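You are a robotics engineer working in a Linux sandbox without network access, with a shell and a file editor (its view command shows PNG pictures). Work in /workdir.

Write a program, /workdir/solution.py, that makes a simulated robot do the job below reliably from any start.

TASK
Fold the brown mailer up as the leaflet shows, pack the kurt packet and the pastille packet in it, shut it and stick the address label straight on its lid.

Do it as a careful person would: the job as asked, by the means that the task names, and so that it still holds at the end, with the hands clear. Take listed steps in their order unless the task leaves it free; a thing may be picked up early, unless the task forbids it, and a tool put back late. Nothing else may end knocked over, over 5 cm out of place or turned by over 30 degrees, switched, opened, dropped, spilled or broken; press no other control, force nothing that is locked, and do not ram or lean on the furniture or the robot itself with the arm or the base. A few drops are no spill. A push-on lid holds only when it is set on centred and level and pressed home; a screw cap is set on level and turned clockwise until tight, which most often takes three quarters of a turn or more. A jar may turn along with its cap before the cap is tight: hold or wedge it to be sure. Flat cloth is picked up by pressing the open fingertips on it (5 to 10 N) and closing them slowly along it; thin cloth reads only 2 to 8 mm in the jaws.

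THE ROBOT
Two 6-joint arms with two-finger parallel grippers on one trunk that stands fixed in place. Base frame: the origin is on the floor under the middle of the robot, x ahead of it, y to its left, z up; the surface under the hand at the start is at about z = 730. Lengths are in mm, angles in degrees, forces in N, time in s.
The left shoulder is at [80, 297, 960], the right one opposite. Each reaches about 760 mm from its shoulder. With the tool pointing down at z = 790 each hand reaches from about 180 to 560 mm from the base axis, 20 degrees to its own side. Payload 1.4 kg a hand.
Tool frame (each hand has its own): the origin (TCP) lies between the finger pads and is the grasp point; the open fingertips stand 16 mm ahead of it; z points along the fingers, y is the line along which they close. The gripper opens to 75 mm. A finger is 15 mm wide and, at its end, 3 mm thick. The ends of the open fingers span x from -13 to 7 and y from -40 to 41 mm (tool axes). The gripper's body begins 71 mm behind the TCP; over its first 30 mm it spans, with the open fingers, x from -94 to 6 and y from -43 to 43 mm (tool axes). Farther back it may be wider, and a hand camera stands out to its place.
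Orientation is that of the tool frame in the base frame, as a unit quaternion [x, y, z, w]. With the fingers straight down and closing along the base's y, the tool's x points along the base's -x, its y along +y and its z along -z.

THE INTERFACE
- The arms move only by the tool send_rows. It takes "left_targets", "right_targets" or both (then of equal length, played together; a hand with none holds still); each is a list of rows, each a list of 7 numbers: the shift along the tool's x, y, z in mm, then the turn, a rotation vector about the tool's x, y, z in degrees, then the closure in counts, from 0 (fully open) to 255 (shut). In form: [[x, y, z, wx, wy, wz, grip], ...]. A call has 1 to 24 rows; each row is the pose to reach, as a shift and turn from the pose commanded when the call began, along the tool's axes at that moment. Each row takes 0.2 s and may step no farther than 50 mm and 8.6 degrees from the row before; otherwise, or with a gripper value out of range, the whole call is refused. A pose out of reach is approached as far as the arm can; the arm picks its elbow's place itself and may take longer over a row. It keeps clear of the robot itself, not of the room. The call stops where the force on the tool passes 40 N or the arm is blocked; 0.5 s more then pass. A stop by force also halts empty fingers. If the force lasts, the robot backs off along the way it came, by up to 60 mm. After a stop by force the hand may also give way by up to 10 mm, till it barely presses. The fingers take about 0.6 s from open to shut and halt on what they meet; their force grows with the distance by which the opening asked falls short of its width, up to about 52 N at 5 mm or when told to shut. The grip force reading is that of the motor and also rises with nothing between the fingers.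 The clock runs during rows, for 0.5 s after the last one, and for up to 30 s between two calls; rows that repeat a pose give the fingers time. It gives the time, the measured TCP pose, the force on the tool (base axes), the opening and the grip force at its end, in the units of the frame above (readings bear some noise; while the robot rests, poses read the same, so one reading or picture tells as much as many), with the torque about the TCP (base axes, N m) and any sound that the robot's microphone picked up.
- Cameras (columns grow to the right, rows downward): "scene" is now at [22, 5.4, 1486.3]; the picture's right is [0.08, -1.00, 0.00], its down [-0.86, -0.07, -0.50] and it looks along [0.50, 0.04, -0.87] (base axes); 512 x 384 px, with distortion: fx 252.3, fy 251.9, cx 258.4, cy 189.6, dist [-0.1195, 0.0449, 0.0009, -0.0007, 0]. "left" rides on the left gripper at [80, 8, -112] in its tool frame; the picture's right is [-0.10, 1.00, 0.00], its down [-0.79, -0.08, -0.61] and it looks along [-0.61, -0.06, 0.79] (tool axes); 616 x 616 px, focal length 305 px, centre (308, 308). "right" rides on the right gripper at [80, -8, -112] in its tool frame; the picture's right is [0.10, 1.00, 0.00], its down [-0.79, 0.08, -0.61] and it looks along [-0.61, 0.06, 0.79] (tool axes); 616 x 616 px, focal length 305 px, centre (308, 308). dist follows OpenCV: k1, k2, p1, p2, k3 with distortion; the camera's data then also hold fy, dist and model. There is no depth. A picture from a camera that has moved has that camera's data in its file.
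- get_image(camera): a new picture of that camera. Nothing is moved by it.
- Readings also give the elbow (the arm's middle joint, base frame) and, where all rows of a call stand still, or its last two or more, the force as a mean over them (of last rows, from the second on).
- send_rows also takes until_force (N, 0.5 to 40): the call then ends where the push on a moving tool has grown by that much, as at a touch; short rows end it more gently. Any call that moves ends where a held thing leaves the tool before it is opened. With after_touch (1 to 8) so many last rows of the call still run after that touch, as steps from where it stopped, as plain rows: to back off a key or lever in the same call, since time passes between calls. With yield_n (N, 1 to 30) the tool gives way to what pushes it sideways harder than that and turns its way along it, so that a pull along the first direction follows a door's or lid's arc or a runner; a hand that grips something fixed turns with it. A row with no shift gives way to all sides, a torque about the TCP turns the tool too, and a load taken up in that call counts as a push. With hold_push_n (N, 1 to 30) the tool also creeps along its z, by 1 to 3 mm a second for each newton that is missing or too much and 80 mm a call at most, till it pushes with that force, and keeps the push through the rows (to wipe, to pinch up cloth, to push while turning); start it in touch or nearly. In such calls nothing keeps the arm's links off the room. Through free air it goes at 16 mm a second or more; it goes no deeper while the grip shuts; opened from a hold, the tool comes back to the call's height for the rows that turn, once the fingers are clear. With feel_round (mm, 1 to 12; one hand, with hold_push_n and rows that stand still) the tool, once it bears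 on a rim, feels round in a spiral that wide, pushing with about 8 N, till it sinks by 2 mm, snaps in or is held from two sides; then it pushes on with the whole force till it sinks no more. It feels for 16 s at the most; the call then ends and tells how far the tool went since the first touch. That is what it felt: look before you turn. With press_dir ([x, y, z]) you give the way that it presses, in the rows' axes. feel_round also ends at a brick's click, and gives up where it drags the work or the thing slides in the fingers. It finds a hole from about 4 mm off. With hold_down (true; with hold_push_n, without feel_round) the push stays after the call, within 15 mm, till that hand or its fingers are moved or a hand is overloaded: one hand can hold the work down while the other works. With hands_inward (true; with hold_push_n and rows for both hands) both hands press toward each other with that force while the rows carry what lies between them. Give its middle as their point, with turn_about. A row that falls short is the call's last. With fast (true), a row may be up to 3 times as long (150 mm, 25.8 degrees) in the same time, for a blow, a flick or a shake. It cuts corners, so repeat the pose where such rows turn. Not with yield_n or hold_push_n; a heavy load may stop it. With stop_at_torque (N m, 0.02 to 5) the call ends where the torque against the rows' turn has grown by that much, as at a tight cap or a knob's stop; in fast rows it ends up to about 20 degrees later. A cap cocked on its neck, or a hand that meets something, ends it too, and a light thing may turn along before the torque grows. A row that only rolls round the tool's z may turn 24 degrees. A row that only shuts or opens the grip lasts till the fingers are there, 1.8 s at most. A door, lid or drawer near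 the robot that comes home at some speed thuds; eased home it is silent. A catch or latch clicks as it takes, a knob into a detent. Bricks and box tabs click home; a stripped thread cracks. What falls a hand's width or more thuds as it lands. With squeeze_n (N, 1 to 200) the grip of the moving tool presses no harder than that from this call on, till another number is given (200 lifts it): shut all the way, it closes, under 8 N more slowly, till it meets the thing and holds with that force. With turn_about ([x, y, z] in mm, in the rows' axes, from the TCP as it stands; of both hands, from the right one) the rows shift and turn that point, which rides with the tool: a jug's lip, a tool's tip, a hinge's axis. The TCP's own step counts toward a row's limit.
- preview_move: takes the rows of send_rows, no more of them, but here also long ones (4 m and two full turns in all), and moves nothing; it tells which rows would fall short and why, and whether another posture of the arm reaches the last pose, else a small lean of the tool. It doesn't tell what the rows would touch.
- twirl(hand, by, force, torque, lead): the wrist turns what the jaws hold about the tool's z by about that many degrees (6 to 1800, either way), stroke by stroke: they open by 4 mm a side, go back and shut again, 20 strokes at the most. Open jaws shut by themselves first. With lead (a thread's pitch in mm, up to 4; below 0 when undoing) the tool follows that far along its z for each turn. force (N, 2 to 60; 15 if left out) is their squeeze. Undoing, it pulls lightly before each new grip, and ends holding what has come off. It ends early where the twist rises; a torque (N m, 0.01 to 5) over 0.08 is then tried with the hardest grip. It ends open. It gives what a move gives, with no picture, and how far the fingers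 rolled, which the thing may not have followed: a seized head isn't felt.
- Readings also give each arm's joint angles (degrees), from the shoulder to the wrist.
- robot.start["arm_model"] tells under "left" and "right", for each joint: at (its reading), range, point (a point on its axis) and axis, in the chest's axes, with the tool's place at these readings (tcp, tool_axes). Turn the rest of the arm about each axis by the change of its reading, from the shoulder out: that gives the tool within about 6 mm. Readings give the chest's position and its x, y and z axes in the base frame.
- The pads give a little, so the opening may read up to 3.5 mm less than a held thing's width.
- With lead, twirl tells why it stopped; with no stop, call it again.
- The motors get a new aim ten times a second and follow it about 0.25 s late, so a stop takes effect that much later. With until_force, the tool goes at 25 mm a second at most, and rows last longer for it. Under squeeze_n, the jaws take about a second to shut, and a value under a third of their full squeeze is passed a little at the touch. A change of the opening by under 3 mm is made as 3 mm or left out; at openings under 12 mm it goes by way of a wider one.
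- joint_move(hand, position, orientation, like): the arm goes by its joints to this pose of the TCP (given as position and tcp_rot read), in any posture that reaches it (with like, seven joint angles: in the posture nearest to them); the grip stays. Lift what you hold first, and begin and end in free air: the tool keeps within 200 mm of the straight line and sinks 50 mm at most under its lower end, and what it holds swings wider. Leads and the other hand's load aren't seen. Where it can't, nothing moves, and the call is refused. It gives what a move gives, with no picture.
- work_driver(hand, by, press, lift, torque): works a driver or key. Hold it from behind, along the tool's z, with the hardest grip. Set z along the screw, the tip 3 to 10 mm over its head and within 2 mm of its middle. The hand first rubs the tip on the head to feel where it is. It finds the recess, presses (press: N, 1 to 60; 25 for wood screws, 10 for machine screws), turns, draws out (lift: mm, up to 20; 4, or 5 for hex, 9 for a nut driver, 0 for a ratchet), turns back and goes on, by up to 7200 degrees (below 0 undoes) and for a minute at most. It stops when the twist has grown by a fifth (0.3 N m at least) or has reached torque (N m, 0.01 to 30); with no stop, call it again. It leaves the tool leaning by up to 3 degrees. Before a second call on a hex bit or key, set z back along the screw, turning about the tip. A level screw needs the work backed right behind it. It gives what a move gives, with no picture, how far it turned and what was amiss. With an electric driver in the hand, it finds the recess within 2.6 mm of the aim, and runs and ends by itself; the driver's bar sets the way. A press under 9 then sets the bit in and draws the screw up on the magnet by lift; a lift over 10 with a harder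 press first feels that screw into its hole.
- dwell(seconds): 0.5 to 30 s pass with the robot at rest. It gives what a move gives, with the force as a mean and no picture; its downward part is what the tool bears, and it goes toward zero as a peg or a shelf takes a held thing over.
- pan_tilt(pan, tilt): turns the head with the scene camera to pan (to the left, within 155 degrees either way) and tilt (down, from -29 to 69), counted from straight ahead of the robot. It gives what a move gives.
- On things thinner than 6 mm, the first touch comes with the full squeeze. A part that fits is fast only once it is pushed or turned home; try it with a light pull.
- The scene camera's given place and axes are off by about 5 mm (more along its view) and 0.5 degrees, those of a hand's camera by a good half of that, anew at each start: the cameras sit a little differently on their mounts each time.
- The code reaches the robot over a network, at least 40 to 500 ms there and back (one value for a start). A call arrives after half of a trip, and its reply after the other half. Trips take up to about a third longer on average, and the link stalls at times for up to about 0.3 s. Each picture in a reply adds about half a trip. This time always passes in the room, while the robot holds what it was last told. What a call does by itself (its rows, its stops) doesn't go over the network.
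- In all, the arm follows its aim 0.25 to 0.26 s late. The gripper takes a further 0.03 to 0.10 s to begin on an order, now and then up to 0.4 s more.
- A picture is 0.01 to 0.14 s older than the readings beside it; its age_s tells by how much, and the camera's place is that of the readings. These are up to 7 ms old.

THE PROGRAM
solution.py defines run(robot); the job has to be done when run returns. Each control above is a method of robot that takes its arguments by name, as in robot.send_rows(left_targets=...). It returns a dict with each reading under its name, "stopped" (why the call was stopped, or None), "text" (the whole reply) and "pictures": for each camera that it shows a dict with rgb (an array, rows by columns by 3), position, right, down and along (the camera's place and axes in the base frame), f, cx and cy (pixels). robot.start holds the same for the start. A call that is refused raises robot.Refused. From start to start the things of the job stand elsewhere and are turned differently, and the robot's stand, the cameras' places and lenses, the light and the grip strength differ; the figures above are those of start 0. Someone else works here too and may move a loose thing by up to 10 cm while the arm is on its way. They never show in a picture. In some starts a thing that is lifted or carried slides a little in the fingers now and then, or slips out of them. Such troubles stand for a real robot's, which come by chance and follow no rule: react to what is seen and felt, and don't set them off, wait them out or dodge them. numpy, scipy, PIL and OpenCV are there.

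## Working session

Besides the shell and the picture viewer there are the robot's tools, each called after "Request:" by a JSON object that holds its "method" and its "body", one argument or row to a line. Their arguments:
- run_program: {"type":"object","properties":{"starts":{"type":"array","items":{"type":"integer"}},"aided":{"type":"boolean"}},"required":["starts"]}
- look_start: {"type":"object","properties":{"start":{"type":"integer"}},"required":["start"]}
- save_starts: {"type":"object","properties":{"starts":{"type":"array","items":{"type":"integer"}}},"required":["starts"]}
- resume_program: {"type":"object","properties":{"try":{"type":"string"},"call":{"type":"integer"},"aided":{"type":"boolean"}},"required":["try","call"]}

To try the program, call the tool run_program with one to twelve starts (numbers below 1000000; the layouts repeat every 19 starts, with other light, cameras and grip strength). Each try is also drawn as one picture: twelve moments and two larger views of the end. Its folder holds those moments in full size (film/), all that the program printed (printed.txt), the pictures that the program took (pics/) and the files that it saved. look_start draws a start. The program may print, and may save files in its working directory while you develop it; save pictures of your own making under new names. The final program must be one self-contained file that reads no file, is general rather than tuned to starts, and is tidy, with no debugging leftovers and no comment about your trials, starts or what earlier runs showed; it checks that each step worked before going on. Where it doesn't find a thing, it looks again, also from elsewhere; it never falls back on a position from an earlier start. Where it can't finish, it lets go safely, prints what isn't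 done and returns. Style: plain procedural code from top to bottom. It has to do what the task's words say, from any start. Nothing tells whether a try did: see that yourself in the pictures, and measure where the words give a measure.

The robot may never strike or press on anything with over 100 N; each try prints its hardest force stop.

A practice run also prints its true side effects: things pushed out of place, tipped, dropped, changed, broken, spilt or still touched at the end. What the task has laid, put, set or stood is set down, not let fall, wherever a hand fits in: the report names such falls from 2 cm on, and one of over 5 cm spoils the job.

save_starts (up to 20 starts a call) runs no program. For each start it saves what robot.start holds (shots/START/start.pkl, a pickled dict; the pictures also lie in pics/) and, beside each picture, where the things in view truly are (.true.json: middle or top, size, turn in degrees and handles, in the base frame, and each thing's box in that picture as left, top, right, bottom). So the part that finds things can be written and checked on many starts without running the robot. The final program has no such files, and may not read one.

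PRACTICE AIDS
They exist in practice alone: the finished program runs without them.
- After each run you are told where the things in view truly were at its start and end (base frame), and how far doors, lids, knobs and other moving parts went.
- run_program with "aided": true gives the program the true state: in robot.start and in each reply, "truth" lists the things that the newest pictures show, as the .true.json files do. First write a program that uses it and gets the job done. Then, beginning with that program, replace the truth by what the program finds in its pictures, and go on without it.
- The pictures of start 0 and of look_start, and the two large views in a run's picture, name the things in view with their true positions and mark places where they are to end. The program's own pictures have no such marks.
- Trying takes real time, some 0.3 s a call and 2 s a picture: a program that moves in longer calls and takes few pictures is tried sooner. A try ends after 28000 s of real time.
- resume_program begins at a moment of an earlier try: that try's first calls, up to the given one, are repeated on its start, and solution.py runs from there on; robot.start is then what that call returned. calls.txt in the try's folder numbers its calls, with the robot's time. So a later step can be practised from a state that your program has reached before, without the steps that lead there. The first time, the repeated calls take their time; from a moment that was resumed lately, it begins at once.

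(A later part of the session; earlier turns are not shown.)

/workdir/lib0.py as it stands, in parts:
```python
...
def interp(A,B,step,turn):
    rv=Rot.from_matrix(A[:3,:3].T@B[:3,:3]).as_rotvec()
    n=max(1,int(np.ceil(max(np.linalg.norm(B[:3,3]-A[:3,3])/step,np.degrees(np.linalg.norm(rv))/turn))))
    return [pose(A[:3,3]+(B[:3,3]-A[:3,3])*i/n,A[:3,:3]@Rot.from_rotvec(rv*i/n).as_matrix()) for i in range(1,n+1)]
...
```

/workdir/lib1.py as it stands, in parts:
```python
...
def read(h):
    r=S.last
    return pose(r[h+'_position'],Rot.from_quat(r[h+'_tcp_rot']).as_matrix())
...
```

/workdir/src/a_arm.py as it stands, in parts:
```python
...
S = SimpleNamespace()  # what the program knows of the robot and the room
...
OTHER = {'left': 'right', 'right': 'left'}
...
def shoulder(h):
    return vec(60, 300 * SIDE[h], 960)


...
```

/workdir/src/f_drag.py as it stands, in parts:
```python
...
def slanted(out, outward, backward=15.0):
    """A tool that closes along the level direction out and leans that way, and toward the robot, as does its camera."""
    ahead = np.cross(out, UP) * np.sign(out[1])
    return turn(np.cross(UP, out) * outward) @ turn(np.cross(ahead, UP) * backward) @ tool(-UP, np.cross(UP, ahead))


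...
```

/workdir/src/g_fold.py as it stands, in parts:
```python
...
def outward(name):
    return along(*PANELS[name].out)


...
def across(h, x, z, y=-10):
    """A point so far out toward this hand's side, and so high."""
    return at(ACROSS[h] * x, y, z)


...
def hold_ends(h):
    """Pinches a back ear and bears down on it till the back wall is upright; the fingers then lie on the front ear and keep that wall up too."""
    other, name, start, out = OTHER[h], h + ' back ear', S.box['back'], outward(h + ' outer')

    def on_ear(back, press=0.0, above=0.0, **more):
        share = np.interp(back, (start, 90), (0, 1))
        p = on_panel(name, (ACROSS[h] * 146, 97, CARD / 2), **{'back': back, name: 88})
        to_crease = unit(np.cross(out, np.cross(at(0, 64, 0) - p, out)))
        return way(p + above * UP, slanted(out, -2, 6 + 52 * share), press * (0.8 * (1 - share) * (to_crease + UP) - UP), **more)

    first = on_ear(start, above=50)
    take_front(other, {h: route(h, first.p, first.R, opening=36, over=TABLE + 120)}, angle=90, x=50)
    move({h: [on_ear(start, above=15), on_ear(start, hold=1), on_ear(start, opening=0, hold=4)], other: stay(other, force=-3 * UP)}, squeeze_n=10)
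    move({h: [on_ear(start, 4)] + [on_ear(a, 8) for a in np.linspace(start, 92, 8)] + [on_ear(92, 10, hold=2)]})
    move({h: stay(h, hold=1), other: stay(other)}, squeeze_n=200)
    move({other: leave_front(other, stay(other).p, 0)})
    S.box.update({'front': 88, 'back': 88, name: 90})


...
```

```bash
cd /workdir; cat src/f_drag.py src/dev.py; cat v/mock.py; cat mk.sh lg.sh
```

```text
# ---------------------------------------------------------------- making room and bringing the blank into place

def look(spread, cameras=('scene', 'left', 'right')):
    """Brings the mailer's state up to date; spread tells what may have changed, and by how much."""
    views = [take_view(name) for name in cameras]
    S.box, doubt, share = fit_mailer(views, S.box, spread)
    seen(views, spread, doubt, share)
    return share


def slanted(out, outward, backward=15.0):
    """A tool that closes along the level direction out and leans that way, and toward the robot, as does its camera."""
    ahead = np.cross(out, UP) * np.sign(out[1])
    return turn(np.cross(UP, out) * outward) @ turn(np.cross(ahead, UP) * backward) @ tool(-UP, np.cross(UP, ahead))


def touching(p, R):
    """Where the middle of the shut fingertips is when their lowest corner rests at the height of p."""
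    return p - UP * min(R[2] @ (x, y, 17) for x in (-9, 7) for y in (-3, 3)) + UP * (R[2] @ TIP)


def own_side(h):
    return vec(0, SIDE[h], 0)


def pressing_tool(h, p):
    """A tool for pressing on p that leans to its own side, where it grips best, and as far back as the reach needs."""
    ahead = p[0] - shoulder(h)[0]
    return slanted(own_side(h), np.interp(SIDE[h] * p[1], (200, 330), (40, 20)), np.interp(ahead, (220, 330, 420, 540), (0, 15, 15, 35)))


def drag(tracks, load, over=TABLE + 110):
    """Presses shut fingertips on the first point of each track and draws what is under them along it."""
    fly({h: route(h, P[0] + 22 * UP, pressing_tool(h, P[0]), opening=0, over=over) for h, P in tracks.items()})
    ways = {}
    for h, P in tracks.items():
        first, last = pressing_tool(h, P[0]), pressing_tool(h, P[-1])
        ways[h] = pin(P[0], first, load)
        P = np.array([touching(p, pressing_tool(h, p)) for p in P])
        ways[h] += [way(p, pressing_tool(h, p), load * (0.4 * (p - before) / max(4, np.linalg.norm(p - before)) - UP), step=50, swing=9)
                    for before, p in zip(P, P[1:])]
        ways[h] += [way(P[-1], last, ways[h][-1].force, hold=1), way(P[-1], last, -load / 3 * UP), way(P[-1], last), way(P[-1] + 15 * UP, last), way(P[-1] + 95 * UP, last, step=45, hold=2)]
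    move(ways)


def move(ways, **options):
    if not go(ways, **options):
        raise Stopped('an arm met something')


def recover():
    """Takes both hands up into free air after a stop."""
    for _ in range(3):
        if go({h: way(stay(h).p + max(20, TABLE + 130 - stay(h).p[2]) * UP, stay(h).R, step=25) for h in SIDE}):
            break
    for h in list(S.unsure):
        anchor(h)


def eased(length, step):
    """Shares of a way, row by row, that begin and end gently."""
    n = max(2, int(np.ceil(length / step)) + 1)
    return np.interp(np.arange(n + 1), [0, 1, n - 1, n], [0, 0.5, n - 1.5, n - 1]) / (n - 1) if n > 2 else vec(0, 0.5, 1)


def outline(box, extra=()):
    """Points round the mailer in its own axes, with extra ones for the hands."""
    P = placed({**box, 'x': 0, 'y': 0, 'yaw': 0}, EDGE_PANEL[::5], EDGE_POINT[::5])[:, :2]
    return np.vstack([P, *extra])


def laid(P, places):
    """These points of the mailer in the room, for each place (x, y, yaw)."""
    x, y, yaw = np.moveaxis(np.asarray(places, float)[..., None], -2, 0)
    return np.stack([x + P[:, 0] * cos(yaw) - P[:, 1] * sin(yaw), y + P[:, 0] * sin(yaw) + P[:, 1] * cos(yaw)], -1)


def crowding(P, places):
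    return (np.maximum(0, 25 - on_map(S.clear, laid(P, places)).min(-1)) / 5) ** 2


def best_place(P, wish, slack):
    """The place nearest to the wish at which these points of the mailer are clear of the feeder and the leaflet."""
    places = np.array(np.meshgrid(*[np.linspace(-2.5, 2.5, n) * s + w for n, s, w in zip((11, 21, 5), slack, wish)])).reshape(3, -1).T
    places = places[places[:, 0] > S.front + 105]
    return places[(crowding(P, places) + (((places - wish) / (np.array(slack) + 1e-6)) ** 2).sum(1)).argmin()]


def best_path(P, start, goal, share=1.0):
    """Places from start to goal, turning either way and bowed out so that the mailer touches nothing."""
    t, middle, paths, costs = np.linspace(0, share, 25)[:, None], P.mean(0)[None], [], []
    a, b = laid(middle, start), laid(middle, goal)
    short = wrap(goal[2] - start[2])
    for swing in (short, short - 360 * np.sign(short)):
        yaw = start[2] + swing * t
        for bow in np.mgrid[-100:101:20, -100:101:20].reshape(2, -1).T:
            line = a + (b - a) * t + bow * np.sin(np.pi * t)
            path = np.hstack([line - laid(middle, np.hstack([0 * line, yaw]))[:, 0], yaw])
            paths.append(path)
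            costs.append(crowding(P, path).max() + crowding(P, path).mean() + (bow ** 2).sum() / 3000 + abs(swing) / 15
                         + (max(0, S.front + 80 - line[:, 0].min()) / 10) ** 2)
    return paths[np.argmin(costs)]


def best_stroke(path):
    """Tracks for two fingertips on the blank that take it as far along the path as the arms allow."""
    spots = np.array([(x, y) for x in range(-180, 181, 20) for y in range(-80, 261, 20)
                      if abs(x) < 50 or abs(y) < 30 or (abs(x) < 110 and abs(y) < 90)], float)
    for n in range(len(path), 2, -1):
        P = laid(spots, path[:n])
        length = np.linalg.norm(np.diff(P, axis=0), axis=2).sum(0)
        spare = {h: np.minimum.reduce([590 - r, r - 260, 2 * (P[..., 0] - max(S.front + 20, 250)), 0 * r + 4 * (190 - length)]).min(0)
                 for h in SIDE for r in [np.linalg.norm(P - shoulder(h)[:2], axis=2)]}
        apart = P[::3, :, None] - P[::3, None]
        span = np.linalg.norm(apart[0], axis=2)
        score = np.minimum.reduce([np.minimum(spare['left'][:, None], spare['right']) / 2, span - 200,
                                   np.minimum(apart[..., 1].min(0), P[-1, :, None, 1] - P[-1, :, 1]) - 130])
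        for k in np.argsort(-score, axis=None)[:12]:
            if score.flat[k] < 0:
                break
            tracks = {h: np.insert(P[:, i], 2, TABLE + CARD, axis=1) for h, i in zip(SIDE, np.unravel_index(k, score.shape))}
            if all(room_for_both({h: (T[i], pressing_tool(h, T[i])) for h, T in tracks.items()}) > 0 for i in (0, n // 2, n - 1)):
                t = eased(max(np.linalg.norm(np.diff(T, axis=0), axis=1).sum() for T in tracks.values()), 22) * (n - 1)
                return {h: np.column_stack([np.interp(t, np.arange(n), c) for c in T.T]) for h, T in tracks.items()}, path[round(0.87 * (n - 1))]
    raise GiveUp('the mailer lies out of reach')


def room_for_both(poses):
    bodies = {h: balls(h, joints_for(h, p, R), 0) for h, (p, R) in poses.items()}
    return min(room(h, p, R, others=bodies[OTHER[h]]) for h, (p, R) in poses.items())


def place_of(box):
    return vec(*(box[n] for n in PLACE))


def is_at(goal):
    miss = place_of(S.box) - goal
    return np.hypot(*miss[:2]) < 20 and abs(wrap(miss[2])) < 7


def drag_blank(goal):
    for _ in range(12):
        if is_at(goal):
            return
        tracks, reached = best_stroke(best_path(outline(S.box), place_of(S.box), goal, 1.12))
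        try:
            drag(tracks, 6)
        except Stopped:
            recover()
        S.box.update(zip(PLACE, reached));say('stroke to', reached)
        if look({'x': 20, 'y': 20, 'yaw': 10}) < 0.6:
            fly({h: rest(h) for h in SIDE})
            S.box = find_blank(take_view('scene')) or S.box;say('found anew',place_of(S.box))
    raise GiveUp('the blank would not slide into place')


def plan_places():
    """Where the mailer is to lie for its front and back, and for the rest; and the points that it sweeps on its way."""
    flat = outline(S.box)
    walled = outline({**S.box, 'front': 75, 'back': 75})
    S.first_place = best_place(outline(S.box, [(x, -215) for x in (-10, 50, 110)]), (410, -15, -4), (20, 50, 6))
    hand = np.array([(x, y) for x in (250, 310) for y in (-140, -80, -20, 40)])
    S.place_for = {'right': best_place(np.vstack([walled, hand]), (430, 50, -90), (8, 60, 0)),
                   'left': best_place(np.minimum(np.vstack([walled, hand]), (200, 400)), (430, -35, -90), (8, 50, 0))}
    paths = [(flat, best_path(flat, place_of(S.box), S.first_place)), (walled, best_path(walled, S.first_place, S.place_for['right']))]
    hands = [laid(np.array([(-30, 350), (30, 350)]), S.first_place), laid(np.array([(-275, -30), (-275, 30)]), S.place_for['left'])]
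    return np.vstack([laid(P, path).reshape(-1, 2) for P, path in paths] + hands)


def parking_spot(name, swept):
    """The nearest free spot to the left to which the packet can be slid in a straight line."""
    start, other = S.things[name].top[:2], S.things[PACKETS[1 - PACKETS.index(name)]].top[:2]
    spots = np.vstack([start, np.mgrid[220:560:10, 200:560:10].reshape(2, -1).T])
    lines = start + np.linspace(0.15, 1, 12)[:, None, None] * (spots - start)
    blank = laid(outline(S.box), place_of(S.box))
    reach = np.linalg.norm(spots - shoulder('left')[:2], axis=1)
    lacks = [80 - cKDTree(swept).query(spots)[0], 65 - on_map(S.bare, spots), 125 - np.linalg.norm(spots - other, axis=1),
             reach - 490, 230 - reach, (95 - np.linalg.norm(lines - other, axis=2).min(0)) / 2,
             (55 - cKDTree(blank).query(lines)[0].min(0)) / 2, 50 - on_map(S.clear, lines).min(0)]
    cost = np.sum(np.maximum(0, lacks) ** 2, 0) / 10 + np.linalg.norm(spots - start, axis=1) / 10
    cost[0] -= 10
    return spots[cost.argmin()], cost.min()


def seek(name, h, floor=TABLE):
    """Looks for a thing with a hand's camera where it was last seen, then with the head, then from elsewhere."""
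    for attempt in range(4):
        last = S.things.get(name)
        if attempt % 2 and floor == TABLE:
            fly({h: rest(h)})
            S.things[name] = find_thing(take_view('scene'), name) or last
            continue
        aim = vec(430, 330 * SIDE[h], TABLE) if last is None else last.top
        hover(h, aim + (attempt * 20, -attempt * 15 * SIDE[h], 0), 130 + 40 * attempt)
        found = find_thing(take_view(h), name, floor, near=None if last is None else last.top)
        if found:
            S.things[name] = found
            return found
    raise GiveUp('the %s was not found' % name)


def hover(h, p, height):
    """Brings a hand's camera to look down on p."""
    away = (p - shoulder(h))[:2]
    heading, reach = np.degrees(np.arctan2(away[1], away[0])), np.linalg.norm(away)
    tip = shoulder(h) + np.clip(reach + 35, 290, 450) * vec(cos(heading), sin(heading), 0)
    R = lean(heading + 180, np.interp(reach, (300, 430, 650), (-5, 2, 18)))
    tip[2] = p[2] + height - 40
    fly({h: route(h, tip, R, opening=75, over=TABLE + 110) + [way(tip, R, hold=1)]})


def park_packets(swept):
    """Slides the packets out of the mailer's way and into good reach."""
    for _ in range(6):
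        spots = {name: parking_spot(name, swept) for name in PACKETS}
        moves = [name for name in PACKETS if np.linalg.norm(spots[name][0] - S.things[name].top[:2]) > 12]
        if not moves:
            return
        name = min(moves, key=lambda name: spots[name][1])
        start = seek(name, 'left').top
        goal = np.r_[parking_spot(name, swept)[0], start[2]];say('park', name, start, goal)
        drag({'left': start + eased(np.linalg.norm(goal - start), 25)[:, None] * (goal - start)}, 5)
        S.things[name].top = goal
        seek(name, 'left')


def get_ready():
    view = find_and_calibrate()
    S.things = {name: find_thing(view, name) for name in LOOKS}
    for name in LOOKS:
        if S.things[name] is None:
            seek(name, 'left' if name in PACKETS else 'right')
    survey(view)
    swept = plan_places();say('places', S.first_place, S.place_for)
    fly({'right': route('right', (330, -260, 930), DOWN)})
    park_packets(swept)
    drag_blank(S.first_place)

# ---- development helpers
import os,re,pickle,time
np.set_printoptions(precision=1,suppress=True,linewidth=220)
def say(*a):
    open('log.txt','a').write(' '.join(str(x) for x in a)+'\n')
def note(r):
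    extra=[l for l in r['text'].split('\n') if l.strip() and not l.startswith(('time_s','left_','right_','chest','head','stops so','left joints allow','right joints allow'))]
    if extra: say('  TEXT',r['time_s'],[e[:230] for e in extra])
    if 'truth' in r: S.truth=r['truth']
    if 'out of reach' in r['text']: raise GiveUp('short')
def start_no():
    m=re.search(r'start(\d+)',os.getcwd());return int(m.group(1)) if m else None
def truth(): return {t['name'].replace('brown mailer ',''):t for t in getattr(S,'truth',None) or S.robot.start.get('truth',[])}
def snap(c):
    r=S.robot.get_image(camera=c)
    if 'truth' in r: S.truth=r['truth']
    return r['pictures'][c]
def M(*p): return apply(S.M,p)
def Md(*d): return S.M[:3,:3]@np.array(d,float)
def true_frame():
    m=truth()['brown mailer'];S.M=pose([m['centre'][0],m['centre'][1],730],rz(m['yaw']))
SHORT={'front wall':'F','back wall':'B','lid':'lid','tuck flap':'tuck'}
for _s in('left','right'):
    for _a,_b in(('front ear','fe'),('back ear','be'),('outer wall','o'),('wall top','t'),('inner wall','i'),('lid wing','w')): SHORT[_s+' '+_a]=_b+_s[0].upper()
def angles(): return {SHORT.get(k,k):round(v['now']) for k,v in truth().items() if abs(v.get('now',0))>1}
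def rep(h,tag=''):
    m=truth().get('brown mailer',{})
    say(tag,h[0],'t',S.last['time_s'],'at',apply(inverse(S.M),where(h)),'dq',true_joints(h)-S.arm[h].aim,'F',S.M[:3,:3].T@S.last[h+'_ft_force'],'w',width(h),m.get('centre'),m.get('yaw'),m.get('tilt'),str(angles()).replace("'",''))
def checkpoint(name):
    d={k:v for k,v in vars(S).items() if k not in('robot','views')}
    pickle.dump(d,open(f'/workdir/ck/{start_no()}_{S.last["time_s"]:.1f}.pkl','wb'));say('CHECKPOINT',name,S.last['time_s'])
def restore(robot):
    import glob
    t=robot.start['time_s']
    if t<0.5: return False
    fs=glob.glob(f'/workdir/ck/{start_no()}_*.pkl');f=min(fs,key=lambda f:(round(abs(float(f.rsplit('_',1)[1][:-4])-t),1),-os.path.getmtime(f)))
    vars(S).update(pickle.load(open(f,'rb')));S.robot=robot;say('RESTORED',f,t);return True
LONG={'front wall':'front','back wall':'back','lid':'lid','tuck flap':'tuck'}
for _s in('left','right'):
    for _a,_b in(('front ear','front ear'),('back ear','back ear'),('outer wall','outer'),('wall top','top'),('inner wall','inner'),('lid wing','wing')): LONG[_s+' '+_a]=_s+' '+_b
def true_box():
    t=truth();b=dict(getattr(S,'box',None) or flat_blank(0,0,0));m=t.get('brown mailer')
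    if m: b.update(x=m['centre'][0],y=m['centre'][1],yaw=m['yaw'])
    b.update({LONG[k]:v['now'] for k,v in t.items() if k in LONG});return b
def draw_fit(view,box,camera=None,size=400):
    camera=camera_pose(view) if camera is None else camera;im=view.rgb.copy();k=3 if view.name=='scene' else 1
    if hasattr(view,'kind'): im[view.kind==0]=im[view.kind==0]//2+[0,0,70]
    e=find_edges(view,camera,box,3) if hasattr(view,'kind') else None
    im=cv2.resize(im,None,fx=k,fy=k,interpolation=cv2.INTER_CUBIC)
    for T,slab in zip(frames(box).values(),SLABS): cv2.polylines(im,[np.rint(((pixels(view,camera,apply(T,slab.mean(0)))+.5)*k-.5).clip(-4000,4000)).astype(np.int32)],True,(255,255,0),1)
    if e:
        for p in e.uv: cv2.circle(im,tuple(np.rint((p+.5)*k-.5).astype(int).tolist()),2,(0,255,0),-1)
    if k==3:
        u,v=((pixels(view,camera,vec(box['x']+30,box['y'],760)))*3).astype(int);u=np.clip(u,308,1228);v=np.clip(v,308,844);im=im[v-308:v+308,u-308:u+308]
    else: im=im[::-1,::-1]
    return cv2.resize(im,(size,size),interpolation=cv2.INTER_AREA)
def sheet(ims,path,cols=4):
    ims=list(ims)+[ims[0]*0]*(-len(ims)%cols);cv2.imwrite(path,np.vstack([np.hstack(ims[i:i+cols]) for i in range(0,len(ims),cols)])[...,::-1])
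def seen(views,spread,doubt,share):
    t=true_box();S.nlook=getattr(S,'nlook',0)+1
    say('  LOOK',S.nlook,'t%.0f'%S.last['time_s'],'share %.2f'%share,' '.join('%s %.0f±%.1f(%.0f)'%(n,S.box[n],doubt[n],t[n]) for n in spread))
    sheet([draw_fit(v,S.box) for v in views],'look%02d.jpg'%S.nlook,len(views))
    pickle.dump(([SimpleNamespace(**{k:x for k,x in vars(v).items() if k not in('red','light','kind')}) for v in views],S.err,S.mount,S.box,t,spread),open('look%02d.pkl'%S.nlook,'wb'))
_move=move
def rel(h): return apply(inverse(frames(S.box)['base']),where(h))
def brief(tag=''):
    m=truth().get('brown mailer',{});B=inverse(frames(S.box)['base'])
    if getattr(S,'slip',0) and m:
        TB=inverse(frames(true_box())['base']);say('    ',tag,*['%s on%s off%s F%s'%(h[0],apply(TB,where(h)).round().astype(int),(where(h)-stay(h).p).round().astype(int),np.round(S.last[h+'_ft_force']).astype(int)) for h in S.moved],m['centre'],m['yaw']);return
    say('   ',tag,'t%.1f'%S.last['time_s'],*['%s aim%s off%s w%.0f'%(h[0],apply(B,stay(h).p).round().astype(int),(B[:3,:3]@(where(h)-stay(h).p)).round().astype(int),width(h))+(' f%s'%(B[:3,:3]@S.last[h+'_ft_force']).round().astype(int) if getattr(S,'forces',0) else '') for h in S.moved[:1]],'box',apply(B,m.get('centre',[0,0,0])).round().astype(int),'%.0f'%wrap(m.get('yaw',0)-S.box['yaw']),' '.join('%s%d'%(k,v) for k,v in sorted(angles().items()) if not getattr(S,'only',None) or re.search(S.only,k)))
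def move(ways,**o):
    k=getattr(S,'trace',0);S.moved=list(ways)
    if not k or o.get('until_force'): return _move(ways,**o)
    ways={h:[SimpleNamespace(**{**vars(w),'hold':0}) for w in(W if isinstance(W,list) else[W]) for _ in range(w.hold+1)] for h,W in ways.items()}
    for i in range(0,max(map(len,ways.values())),k):
        try: _move({h:W[i:i+k] for h,W in ways.items() if W[i:i+k]},**o)
        finally: brief('row%d'%(i+k))
def get_picture(name): return snap(name)

def card_points(box):
    out=[];names=[]
    for (n,p),T in zip(PANELS.items(),frames(box).values()):
        lo,hi=p.outline.min(0),p.outline.max(0);g=np.mgrid[lo[0]:hi[0]:4,lo[1]:hi[1]:4].reshape(2,-1).T
        g=np.array([q for q in g if cv2.pointPolygonTest(p.outline.astype(np.float32),tuple(map(float,q)),False)>=0])
        out.append(apply(T,np.insert(g,2,1.5,axis=1)));names+=[n]*len(g)
    return np.vstack(out),names
def graze(routes,tag,least=6,first=0):
    if not hasattr(S,'box'): return
    P,names=card_points(S.box);tree=cKDTree(P);bodies={}
    for h,W in routes.items():
        worst=(99,);prev=S.arm[h]
        for i,arm in enumerate(plan_rows(h,W if isinstance(W,list) else [W])):
            for t in(.5,1):
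                B=balls(h,prev.aim+(arm.aim-prev.aim)*t,arm.opening)[first:];d,k=tree.query(B[:,:3]);d=d-B[:,3];j=d.argmin()
                g=gap_to_stand(h,balls(h,prev.aim+(arm.aim-prev.aim)*t,arm.opening))-8
                if g<worst[0]: worst=(round(g),'row',i,'stand')
                if d[j]<worst[0]: worst=(round(d[j]),'row',i,'ball',int(j+first),names[k[j]])
            prev=arm
        if worst[0]<least: say('  GRAZE',tag,'t%.0f'%S.last['time_s'],h,*worst)
if 'mock' in os.getcwd():
    _fly=fly;_go=go
    def fly(routes): graze(routes,'fly');_fly(routes)
    def go(ways,**o):
        if not o.get('fast'): graze(ways,'move',4,6)
        r=_go(ways,**o);g=gap_between(*[balls(h,S.arm[h].aim,S.arm[h].opening) for h in SIDE])
        if g<15: say('  GRAZE arms t%.0f'%S.last['time_s'],round(g),*[rel(h).round() for h in SIDE])
        return r
# smoke test: runs solution.py against an ideal robot that shows stale pictures; catches crashes only
import sys,pickle,numpy as np,os,copy
start=sys.argv[1];t0=float(sys.argv[2]) if len(sys.argv)>2 else 0
os.makedirs(f'/tmp/mock_start{start}',exist_ok=True);os.chdir(f'/tmp/mock_start{start}');os.system('rm -f log.txt')
G={};exec(compile(open('/workdir/solution.py').read(),'solution.py','exec'),G);S=G['S']
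class R:
    class Refused(Exception): pass
    def __init__(s):
        s.start=pickle.load(open(f'/workdir/shots/{int(start)%19}/start.pkl','rb'));s.start['time_s']=t0;s.start.setdefault('truth',[]);s.t=t0;s.n=0;s.pics=0;s.T=None
    def reply(s):
        r=dict(s.start);r.update(text='',stopped=None,time_s=round(s.t,1));s.n+=1
        for h,T in s.T.items():
            r[h+'_joint angles']=np.insert(G['plain_joints'](h,T),2,0).tolist();r[h+'_gripper_width']=s.w[h]
        return r
    def init(s):
        if s.T is None: s.T={h:S.arm[h].sent for h in G['SIDE']};s.w={h:S.arm[h].opening for h in G['SIDE']}
    def send_rows(s,left_targets=None,right_targets=None,**o):
        s.init()
        for h,rows in(('left',left_targets),('right',right_targets)):
            if rows:
                assert len(rows)<=24;r=np.array(rows[-1],float);s.T[h]=s.T[h]@G['pose'](r[:3],G['turn'](r[3:6]));s.w[h]=max(3,75*(1-r[6]/255));n=len(rows)
        s.t+=.2*n+.7;return s.reply()
    def get_image(s,camera):
        s.init();s.t+=.15;s.pics+=1;p=dict(s.start['pictures'][camera])
        if camera!='scene':
            C=s.T[camera]@S.mount[camera];p.update(position=C[:3,3],right=C[:3,0],down=C[:3,1],along=C[:3,2])
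        return {'pictures':{camera:p}}
    def joint_move(s,**k): s.t+=1.2;return s.reply()
    def dwell(s,seconds): s.init();s.t+=seconds;return s.reply()
    def pan_tilt(s,**k): s.t+=1;return s.reply()
def fit(views,box,spread): return dict(box),{n:0.5 for n in spread},1.0
G['fit_mailer_real']=G['fit_mailer']
_fb=G['find_blank']
def fb(v):
    b=_fb(v);G['fit_mailer']=fit;return b
G['find_blank']=fb
if t0: G['fit_mailer']=fit
G['true_box']=lambda:dict(S.box)
_ft=G['find_thing']
def ft(view,name,floor=730,near=None):
    if name in getattr(S,'things',{}) and S.things[name]: return S.things[name]
    t=pickle.load(open('/workdir/v/layouts.pkl','rb'))[int(start)%19][name.replace('label','address label')]
    return G['SimpleNamespace'](top=np.r_[t['centre'][:2],730+G['LOOKS'][name].height],yaw=t['yaw'])
G['find_thing']=ft
G['calibrate']=lambda views,box:(box,[1])
G['checkpoint']=lambda name:G['say']('GRAZE ---- done',name,S.last['time_s'])
r=R();G['run'](r);print('mock ok: %.0f s, %d calls, %d pictures'%(r.t-t0,r.n,r.pics));os.system('grep -aE "beyond|GAVE|GRAZE" log.txt | head -%s'%os.environ.get('N',8))
cd /workdir; cat src/[a-y]_*.py src/dev.py ${1:-exp.py} > solution.py; python3 -m py_compile solution.py
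cut -c1-${2:-190} $(ls -d runs/*start$1 | tail -1)/log.txt | sed 's/  */ /g; s/\[ /[/g'
```

```bash
cd /workdir; python3 - <<'E'
import re
s=open('src/g_fold.py').read()
s=s.replace("""    other, name, start, out = OTHER[h], h + ' back ear', S.box['back'], outward(h + ' outer')

    def on_ear""","""    other, name, start, out = OTHER[h], h + ' back ear', S.box['back'], outward(h + ' outer')
    backward = np.interp(np.linalg.norm((across(h, 95, 0, 60) - shoulder(h))[:2]), (455, 505), (6, 22))

    def on_ear""")
s=s.replace("slanted(out, -2, 6 + 52 * share)","slanted(out, -2, backward + (58 - backward) * share)")
open('src/g_fold.py','w').write(s)
E
sh mk.sh; ls ck | tr '\n' ' ' | cut -c1-1500; echo; N=30 python3 v/mock.py 29 202.9 | uniq; N=30 python3 v/mock.py 56 183.5 | uniq
```

```text
16_47.3.pkl 21_19.7.pkl 22_119.2.pkl 22_19.9.pkl 22_85.6.pkl 24_106.0.pkl 24_106.8.pkl 24_121.0.pkl 24_125.7.pkl 24_133.4.pkl 24_142.7.pkl 24_150.9.pkl 24_170.7.pkl 24_171.6.pkl 24_19.3.pkl 24_202.4.pkl 24_205.7.pkl 24_215.7.pkl 24_218.8.pkl 24_235.9.pkl 24_238.9.pkl 24_270.2.pkl 24_273.4.pkl 24_282.6.pkl 24_282.9.pkl 24_285.1.pkl 24_285.9.pkl 24_296.9.pkl 24_297.8.pkl 24_299.2.pkl 24_301.3.pkl 24_66.5.pkl 24_67.0.pkl 24_82.8.pkl 24_84.8.pkl 24_85.9.pkl 26_19.1.pkl 27_19.3.pkl 28_27.1.pkl 29_105.5.pkl 29_107.0.pkl 29_107.3.pkl 29_128.7.pkl 29_129.9.pkl 29_145.4.pkl 29_145.8.pkl 29_146.9.pkl 29_159.8.pkl 29_161.1.pkl 29_179.3.pkl 29_180.2.pkl 29_202.9.pkl 29_23.5.pkl 29_82.6.pkl 29_84.8.pkl 29_89.7.pkl 35_51.2.pkl 37_106.4.pkl 37_144.8.pkl 37_23.6.pkl 41_112.2.pkl 41_116.4.pkl 41_127.3.pkl 41_137.3.pkl 41_140.0.pkl 41_151.8.pkl 41_158.1.pkl 41_177.2.pkl 41_179.8.pkl 41_196.8.pkl 41_210.9.pkl 41_223.9.pkl 41_229.2.pkl 41_245.3.pkl 41_251.4.pkl 41_261.1.pkl 41_273.4.pkl 41_276.0.pkl 41_64.2.pkl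 41_66.2.pkl 41_69.5.pkl 41_81.1.pkl 41_89.4.pkl 41_90.9.pkl 54_136.7.pkl 54_203.6.pkl 54_56.7.pkl 54_72.3.pkl 56_109.1.pkl 56_115.2.pkl 56_116.5.pkl 56_119.9.pkl 56_121.5.pkl 56_122.8.pkl 56_130.2.pkl 56_132.0.pkl 56_135.4.pkl 56_138.7.pkl 56_142.8.pkl 56_143.3.pkl 56_144.8.pkl 56_148.4.pkl 56_152.3.pkl 56_159.5.pkl 56_160.4.pkl 56_162.2.pkl 56_165.8.pkl 56_170.0.pkl 56_183.5.pkl 56_191.7.pkl 56_214.6.pkl 56_223.3.pkl 56_227.6.pkl 56_236.7.pkl 56_248.7.pkl 56_258.3.pkl 56_279.9.pkl 56_293

GRAZE ---- done sideR 222.7
GRAZE ---- done shift 236.4
GRAZE ---- done earsL 258.2
GRAZE ---- done sideL 277.1
GRAZE ---- done hold 291.1
  GRAZE move t296 left 2 row 2 ball 6 left inner
  GRAZE move t298 left -5 row 1 ball 6 left inner
GRAZE ---- done rollL 310.3
mock ok: 108 s, 50 calls, 15 pictures
GRAZE ---- done sideR 203.1
GRAZE ---- done shift 216.4
GRAZE ---- done earsL 237.8
GRAZE ---- done sideL 256.5
GRAZE ---- done hold 271.7
  GRAZE move t277 left 2 row 2 ball 6 left inner
  GRAZE move t278 left -5 row 1 ball 6 left inner
GRAZE ---- done rollL 290.7
mock ok: 108 s, 50 calls, 15 pictures
```

Request:
{"method": "run_program", "body": {
  "starts": [41,29,56],
  "aided": true
}}

```text
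start 41: the program ran to its end; ended at 323 s after 191 calls; force stops 0; side effects: kp box right front ear is still touched; kp box right back ear is still touched; kp box left inner is still touched; picture: runs/054_start41/film.png
truly, at the start (base frame, mm): brown mailer middle [503.0, -78.0, 731.0], turned 48.0 degrees; kurt packet middle [394.0, 370.0, 740.0], turned 1.0 degrees; brown mailer inside top [500.0, -76.0, 733.0], turned 48.0 degrees; pastille packet middle [515.0, 479.0, 739.0], turned -69.0 degrees; address label middle [405.0, -359.0, 805.0], turned -104.0 degrees; brown mailer tuck flap middle [297.0, 110.0, 731.0], turned to -0.0 degrees (shut 90.0, open 0.0); label feeder middle [437.0, -367.0, 767.0], turned -104.0 degrees; brown mailer lid middle [364.0, 50.0, 731.0], turned to -0.0 degrees (shut 90.0, open 0.0); brown mailer right lid wing middle [437.0, 132.0, 731.0], turned to 0.0 degrees (shut 90.0, open 0.0); brown mailer left lid wing middle [288.0, -31.0, 731.0], turned to 0.0 degrees (shut 90.0, open 0.0); brown mailer back wall middle [433.0, -14.0, 731.0], turned to -0.0 degrees (shut 90.0, open 0.0); brown mailer left inner wall middle [369.0, -225.0, 731.0], turned to 0.0 degrees (shut 90.0, open 0.0); brown mailer right back ear middle [517.0, 76.0, 731.0], turned to 0.0 degrees (shut 90.0, open 0.0); brown mailer left wall top middle [392.0, -200.0, 731.0], turned to 0.0 degrees (shut 90.0, open 0.0); brown mailer left back ear middle [350.0, -106.0, 731.0], turned to 0.0 degrees (shut 90.0, open 0.0); brown mailer left front ear middle [489.0, -233.0, 731.0], turned to -0.0 degrees (shut 90.0, open 0.0)
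truly, at the end (base frame, mm): brown mailer middle [440.0, -30.0, 731.0], turned -91.0 degrees; kurt packet middle [391.0, 416.0, 740.0], turned 2.0 degrees; brown mailer inside top [444.0, -30.0, 733.0], turned -91.0 degrees; brown mailer right back ear middle [475.0, -125.0, 763.0], turned to 91.2 degrees (shut 90.0, open 0.0); brown mailer right outer wall middle [439.0, -154.0, 750.0], turned to 36.6 degrees (shut 90.0, open 0.0); brown mailer right front ear middle [404.0, -125.0, 761.0], turned to 89.8 degrees (shut 90.0, open 0.0); brown mailer left inner wall middle [442.0, 76.0, 802.0], turned to 60.9 degrees (shut 90.0, open 0.0); brown mailer right wall top middle [438.0, -182.0, 771.0], turned to 0.4 degrees (shut 90.0, open 0.0); brown mailer left front ear middle [407.0, 66.0, 761.0], turned to 88.4 degrees (shut 90.0, open 0.0); brown mailer left wall top middle [442.0, 105.0, 786.0], turned to 40.5 degrees (shut 90.0, open 0.0); brown mailer right inner wall middle [438.0, -209.0, 792.0], turned to 0.5 degrees (shut 90.0, open 0.0); brown mailer left outer wall middle [442.0, 87.0, 757.0], turned to 54.1 degrees (shut 90.0, open 0.0); brown mailer right lid wing middle [508.0, -142.0, 858.0], turned to 0.3 degrees (shut 90.0, open 0.0); brown mailer back wall middle [506.0, -31.0, 763.0], turned to 87.7 degrees (shut 90.0, open 0.0); brown mailer left lid wing middle [512.0, 79.0, 858.0], turned to 0.4 degrees (shut 90.0, open 0.0); brown mailer front wall middle [377.0, -29.0, 763.0], turned to 91.5 degrees (shut 90.0, open 0.0)
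truly, parts that move: brown mailer tuck flap turns from 90 (shut) to 0 (open) degrees: -0 at the start, -1 to 6.4 on the way, -1 at the end; brown mailer lid turns from 90 (shut) to 0 (open) degrees: -0 at the start, -1.3 to 22.3 on the way, -0.8 at the end; brown mailer right lid wing turns from 90 (shut) to 0 (open) degrees: 0 at the start, 0 to 0.4 on the way, 0.3 at the end; brown mailer left lid wing turns from 90 (shut) to 0 (open) degrees: 0 at the start, 0 to 0.4 on the way, 0.4 at the end; brown mailer back wall turns from 90 (shut) to 0 (open) degrees: -0 at the start, -0 to 88.6 on the way, 87.7 at the end; brown mailer left inner wall turns from 90 (shut) to 0 (open) degrees: 0 at the start, 0 to 109.7 on the way, 60.9 at the end; brown mailer right back ear turns from 90 (shut) to 0 (open) degrees: 0 at the start, 0 to 93.3 on the way, 91.2 at the end; brown mailer left wall top turns from 90 (shut) to 0 (open) degrees: 0 at the start, -0.1 to 70.9 on the way, 40.5 at the end

start 29: the program ran to its end; ended at 255 s after 138 calls; force stops 1, the hardest at 40 N; side effects: kp box is still touched; picture: runs/054_start29/film.png
truly, at the start (base frame, mm): brown mailer middle [356.0, 103.0, 731.0], turned -91.0 degrees; kurt packet middle [402.0, 444.0, 740.0], turned -34.0 degrees; brown mailer inside top [360.0, 103.0, 733.0], turned -91.0 degrees; pastille packet middle [514.0, 293.0, 739.0], turned 78.0 degrees; address label middle [439.0, -247.0, 805.0], turned -73.0 degrees; brown mailer left inner wall middle [360.0, 302.0, 731.0], turned to 0.0 degrees (shut 90.0, open 0.0); brown mailer right front ear middle [259.0, -19.0, 731.0], turned to -0.0 degrees (shut 90.0, open 0.0); brown mailer left wall top middle [359.0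, 268.0, 731.0], turned to 0.0 degrees (shut 90.0, open 0.0); brown mailer left outer wall middle [359.0, 233.0, 731.0], turned to 0.0 degrees (shut 90.0, open 0.0); brown mailer right outer wall middle [353.0, -27.0, 731.0], turned to 0.0 degrees (shut 90.0, open 0.0); brown mailer front wall middle [260.0, 105.0, 731.0], turned to 0.0 degrees (shut 90.0, open 0.0); brown mailer right wall top middle [352.0, -62.0, 731.0], turned to 0.0 degrees (shut 90.0, open 0.0); brown mailer left front ear middle [264.0, 228.0, 731.0], turned to -0.0 degrees (shut 90.0, open 0.0); brown mailer right inner wall middle [351.0, -96.0, 731.0], turned to 0.0 degrees (shut 90.0, open 0.0); brown mailer left back ear middle [453.0, 224.0, 731.0], turned to 0.0 degrees (shut 90.0, open 0.0); brown mailer right back ear middle [447.0, -23.0, 731.0], turned to 0.0 degrees (shut 90.0, open 0.0)
truly, at the end (base frame, mm): brown mailer middle [432.0, 54.0, 731.0], turned -92.0 degrees; kurt packet middle [383.0, 515.0, 740.0], turned -35.0 degrees; brown mailer inside top [436.0, 54.0, 733.0], turned -92.0 degrees; pastille packet middle [521.0, 501.0, 739.0], turned 78.0 degrees; brown mailer left back ear middle [522.0, 175.0, 752.0], turned to 1.4 degrees (shut 90.0, open 0.0); brown mailer front wall middle [349.0, 57.0, 756.0], turned to 52.8 degrees (shut 90.0, open 0.0); brown mailer left wall top middle [437.0, 219.0, 732.0], turned to 0.1 degrees (shut 90.0, open 0.0); brown mailer back wall middle [519.0, 51.0, 752.0], turned to 41.2 degrees (shut 90.0, open 0.0); brown mailer left outer wall middle [436.0, 184.0, 732.0], turned to 0.2 degrees (shut 90.0, open 0.0); brown mailer left inner wall middle [438.0, 254.0, 732.0], turned to 0.1 degrees (shut 90.0, open 0.0); brown mailer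 left front ear middle [375.0, 153.0, 773.0], turned to 86.6 degrees (shut 90.0, open 0.0); brown mailer left lid wing middle [596.0, 159.0, 814.0], turned to 0.3 degrees (shut 90.0, open 0.0); brown mailer right front ear middle [369.0, -40.0, 773.0], turned to 85.8 degrees (shut 90.0, open 0.0); brown mailer right outer wall middle [427.0, -70.0, 750.0], turned to 35.0 degrees (shut 90.0, open 0.0); brown mailer right back ear middle [496.0, -45.0, 773.0], turned to 84.8 degrees (shut 90.0, open 0.0); brown mailer right wall top middle [426.0, -98.0, 770.0], turned to 0.1 degrees (shut 90.0, open 0.0)
truly, parts that move: brown mailer left inner wall turns from 90 (shut) to 0 (open) degrees: 0 at the start, 0 to 0.1 on the way, 0.1 at the end; brown mailer right front ear turns from 90 (shut) to 0 (open) degrees: -0 at the start, -1.3 to 89 on the way, 85.8 at the end; brown mailer left wall top turns from 90 (shut) to 0 (open) degrees: 0 at the start, 0 to 0.1 on the way, 0.1 at the end; brown mailer left outer wall turns from 90 (shut) to 0 (open) degrees: 0 at the start, 0 to 0.8 on the way, 0.2 at the end; brown mailer right outer wall turns from 90 (shut) to 0 (open) degrees: 0 at the start, -0.1 to 81.2 on the way, 35 at the end; brown mailer front wall turns from 90 (shut) to 0 (open) degrees: 0 at the start, 0 to 89.9 on the way, 52.8 at the end; brown mailer right wall top turns from 90 (shut) to 0 (open) degrees: 0 at the start, 0 to 6.4 on the way, 0.1 at the end; brown mailer left front ear turns from 90 (shut) to 0 (open) degrees: -0 at the start, -1.3 to 90.9 on the way, 86.6 at the end

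start 56: the program ran to its end; ended at 292 s after 174 calls; force stops 0; side effects: kp box right back ear is still touched; kp box right front ear is still touched; picture: runs/054_start56/film.png
truly, at the start (base frame, mm): brown mailer middle [443.0, 67.0, 731.0], turned -123.0 degrees; kurt packet middle [291.0, 396.0, 740.0], turned -94.0 degrees; brown mailer inside top [446.0, 65.0, 733.0], turned -123.0 degrees; pastille packet middle [337.0, 253.0, 739.0], turned 94.0 degrees; address label middle [480.0, -373.0, 805.0], turned -71.0 degrees; brown mailer right front ear middle [296.0, 15.0, 731.0], turned to -0.0 degrees (shut 90.0, open 0.0); brown mailer right inner wall middle [333.0, -99.0, 731.0], turned to 0.0 degrees (shut 90.0, open 0.0); brown mailer right wall top middle [352.0, -71.0, 731.0], turned to 0.0 degrees (shut 90.0, open 0.0); brown mailer right outer wall middle [371.0, -42.0, 731.0], turned to 0.0 degrees (shut 90.0, open 0.0); brown mailer front wall middle [363.0, 119.0, 731.0], turned to 0.0 degrees (shut 90.0, open 0.0); brown mailer right back ear middle [453.0, -88.0, 731.0], turned to 0.0 degrees (shut 90.0, open 0.0); brown mailer left front ear middle [432.0, 222.0, 731.0], turned to -0.0 degrees (shut 90.0, open 0.0); brown mailer back wall middle [522.0, 14.0, 731.0], turned to -0.0 degrees (shut 90.0, open 0.0); brown mailer left outer wall middle [514.0, 175.0, 731.0], turned to 0.0 degrees (shut 90.0, open 0.0); brown mailer left wall top middle [533.0, 204.0, 731.0], turned to 0.0 degrees (shut 90.0, open 0.0); brown mailer right lid wing middle [541.0, -130.0, 731.0], turned to 0.0 degrees (shut 90.0, open 0.0)
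truly, at the end (base frame, mm): brown mailer middle [438.0, -26.0, 731.0], turned -89.0 degrees; kurt packet middle [291.0, 396.0, 740.0], turned -94.0 degrees; brown mailer inside top [442.0, -26.0, 733.0], turned -89.0 degrees; pastille packet middle [440.0, 411.0, 739.0], turned 93.0 degrees; brown mailer right back ear middle [475.0, -119.0, 761.0], turned to 92.7 degrees (shut 90.0, open 0.0); brown mailer right front ear middle [405.0, -122.0, 761.0], turned to 88.3 degrees (shut 90.0, open 0.0); brown mailer right outer wall middle [441.0, -151.0, 749.0], turned to 33.0 degrees (shut 90.0, open 0.0); brown mailer left inner wall middle [437.0, 85.0, 803.0], turned to 60.1 degrees (shut 90.0, open 0.0); brown mailer right wall top middle [441.0, -180.0, 768.0], turned to 0.5 degrees (shut 90.0, open 0.0); brown mailer left front ear middle [402.0, 69.0, 761.0], turned to 88.2 degrees (shut 90.0, open 0.0); brown mailer left wall top middle [436.0, 112.0, 784.0], turned to 38.5 degrees (shut 90.0, open 0.0); brown mailer right inner wall middle [441.0, -209.0, 787.0], turned to 0.6 degrees (shut 90.0, open 0.0); brown mailer left outer wall middle [436.0, 92.0, 756.0], turned to 51.2 degrees (shut 90.0, open 0.0); brown mailer right lid wing middle [503.0, -136.0, 858.0], turned to 0.4 degrees (shut 90.0, open 0.0); brown mailer left lid wing middle [500.0, 85.0, 858.0], turned to 0.4 degrees (shut 90.0, open 0.0); brown mailer back wall middle [502.0, -25.0, 763.0], turned to 90.7 degrees (shut 90.0, open 0.0)
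truly, parts that move: brown mailer right front ear turns from 90 (shut) to 0 (open) degrees: -0 at the start, -1 to 89 on the way, 88.3 at the end; brown mailer right inner wall turns from 90 (shut) to 0 (open) degrees: 0 at the start, -0.1 to 6 on the way, 0.6 at the end; brown mailer right wall top turns from 90 (shut) to 0 (open) degrees: 0 at the start, 0 to 6.8 on the way, 0.5 at the end; brown mailer right outer wall turns from 90 (shut) to 0 (open) degrees: 0 at the start, -0.3 to 81.4 on the way, 33 at the end; brown mailer front wall turns from 90 (shut) to 0 (open) degrees: 0 at the start, 0 to 92.1 on the way, 91.2 at the end; brown mailer right back ear turns from 90 (shut) to 0 (open) degrees: 0 at the start, 0 to 92.8 on the way, 92.7 at the end; brown mailer left front ear turns from 90 (shut) to 0 (open) degrees: -0 at the start, -1 to 90 on the way, 88.2 at the end; brown mailer back wall turns from 90 (shut) to 0 (open) degrees: -0 at the start, -0 to 91.2 on the way, 90.7 at the end
```

```bash
cd /workdir; sh lg.sh 56 200 | sed 's/aim//g; s/ row[0-9]*//' | grep -avE "^ LOOK|shares|places|stroke|park" | tail -36; echo; sh lg.sh 29 200 | tail -8;  sh lg.sh 41 200 | sed 's/aim//g; s/ row[0-9]*//' | tail -14
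```

```text
CHECKPOINT carry 160.2
 {}
CHECKPOINT earsR 181.3
 {beR86, F52, feR86, B33}
 t187.0 l [-35 -67 41] off[6 13 10] w2 box [13 6 3] -0 B38 F87 beR86 feR86
 t188.2 l [-35 -59 83] off[3 6 3] w2 box [10 1 20] -0 B38 F73 beR86 feR86
 t189.6 r [215 -10 12] off[3 -2 -2] w75 box [7 -1 19] -0 B38 F73 beR86 feR86
 t191.8 r [215 -10 12] off[1 1 0] w40 box [3 -6 2] 1 B39 F89 beR86 feR86 iR3 oR5 tR4
 t194.2 r [115 -10 109] off[-5 2 4] w40 box [3 -6 2] 1 B39 F89 beR86 feR89 iR6 oR81 tR7
 t196.5 r [195 -10 51] off[1 -4 -3] w40 box [3 -6 2] 1 B39 F89 beR86 feR86 iR1 oR41 tR1
 t198.1 r [255 -10 131] off[2 9 6] w40 box [3 -6 2] 1 B39 F89 feR86 oR38
 t200.1 l [-58 -73 97] off[6 10 7] w50 box [3 -6 1] 1 B39 F68 feR86 oR38
 t201.1 l [-58 -73 97] off[2 3 6] w50 box [3 -6 1] 1 B39 F68 feR86 oR38
CHECKPOINT sideR 201.1
 {F68, feR86, oR38, B39}
CHECKPOINT shift 214.4
 {oR38, feR86, beR86}
CHECKPOINT earsL 235.5
 {beL86, F52, feL86, B33, feR86, beR86, oR38}
CHECKPOINT sideL 253.8
 {feR86, F68, oR37, beR86, feL86, oL39, B39}
CHECKPOINT hold 271.4
 {beR92, feR88, oR33, feL88, B91, F92, oL38}
 t276.7 l [-165 -10 74] off[4 -3 3] w36 box [3 3 1] 1 B91 feL89 oL60 tL1
 t277.9 l [-110 -10 80] off[6 -6 4] w62 box [3 3 1] 1 beL90 feL90 iL6 oL90 tL7
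 t279.6 l [-87 -10 73] off[4 -5 -1] w59 box [3 3 1] 1 beL90 feL90 iL12 oL90 tL38
 t281.6 l [-79 -10 63] off[4 -5 -3] w56 box [3 3 1] 1 beL90 feL90 iL16 oL90 tL68
 t283.4 l [-76 -10 48] off[3 -3 -3] w47 box [3 3 1] 1 F91 beL90 feL90 iL52 oL90 tL72
 t284.6 l [-82 -10 32] off[0 -9 -11] w35 box [3 3 1] 1 F91 beL90 feL90 iL82 oL90 tL72
 t286.3 l [-93 -10 23] off[1 -9 -8] w13 box [3 3 1] 1 F91 beL90 feL90 iL107 oL90 tL69
 t287.6 l [-93 -10 23] off[-1 -9 -8] w9 box [3 3 1] 1 beL90 feL90 iL113 oL90 tL66
 t288.8 l [-93 -10 23] off[2 -7 -8] w24 box [3 3 1] 1 F91 beL90 feL90 iL104 oL89 tL65
 t290.0 l [-93 -36 88] off[3 4 3] w24 box [2 2 1] 2 feL88 iL61 oL52 tL38
 t291.0 l [-93 -36 88] off[0 -1 2] w24 box [2 2 1] 2 beL88 feL88 iL60 oL51 tL38
CHECKPOINT rollL 291.0
 {beR93, feR88, oR33, iL60, feL88, tL38, oL51, B91}

 LOOK 10 t224 share 0.67 x 441±0.1(443) y 174±0.4(173) yaw -90±0.1(-90)
CHECKPOINT sideR 224.5
 {F67, feL-1, feR86, oR35, B39}
 LOOK 11 t239 share 0.81 x 431±0.2(431) y 59±0.2(57) yaw -89±0.1(-90) back 38±0.2(38)
CHECKPOINT shift 239.4
 {feL-1, feR86, oR35, beR85}
 TEXT 254.6 ['stopped in row 5 (left hand): the force on the tool passed its limit at 40 N (the readings are from after the stop); the commanded pose is now the measured one']
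GAVE UP an arm met something
 t307.4 l [-165 -10 74] off[3 -2 0] w36 box [6 6 1] -1 beL86 feL89 oL57
 t308.6 l [-110 -10 80] off[6 -5 1] w62 box [6 6 1] -1 beL90 feL90 iL6 oL90 tL7
 t310.3 l [-87 -10 73] off[4 -5 -1] w59 box [6 6 1] -1 beL90 feL90 iL12 oL90 tL39
 t312.2 l [-79 -10 63] off[6 -4 -3] w56 box [6 6 1] -1 F92 beL90 feL90 iL16 oL90 tL68
 t314.2 l [-76 -10 48] off[3 -1 -3] w46 box [6 6 1] -1 F91 beL90 feL90 iL53 oL90 tL70
 t315.4 l [-82 -10 32] off[2 -10 -13] w35 box [6 6 1] -1 F91 beL90 feL90 iL82 oL90 tL71
 t317.1 l [-93 -10 23] off[2 -12 -10] w15 box [6 6 1] -1 F91 beL90 feL90 iL103 oL90 tL71
 t318.4 l [-93 -10 23] off[-2 -12 -11] w8 box [6 7 1] -1 F91 beL90 feL90 iL110 oL90 tL70
 t319.6 l [-93 -10 23] off[2 -8 -10] w25 box [6 7 1] -1 F91 beL90 feL90 iL103 oL89 tL65
 t321.3 l [-93 -36 88] off[0 1 0] w25 box [5 6 1] -1 beL86 feL88 iL61 oL54 tL40
 t322.3 l [-93 -36 88] off[0 0 0] w25 box [5 6 1] -1 beL86 feL88 iL61 oL54 tL40
 LOOK 16 t322 share 0.62 x 440±0.1(440) y -25±0.3(-30) yaw -90±0.1(-91)
CHECKPOINT rollL 322.3
 {beR91, oR37, feR90, iL61, feL88, tL40, oL54, B88, F92}
```

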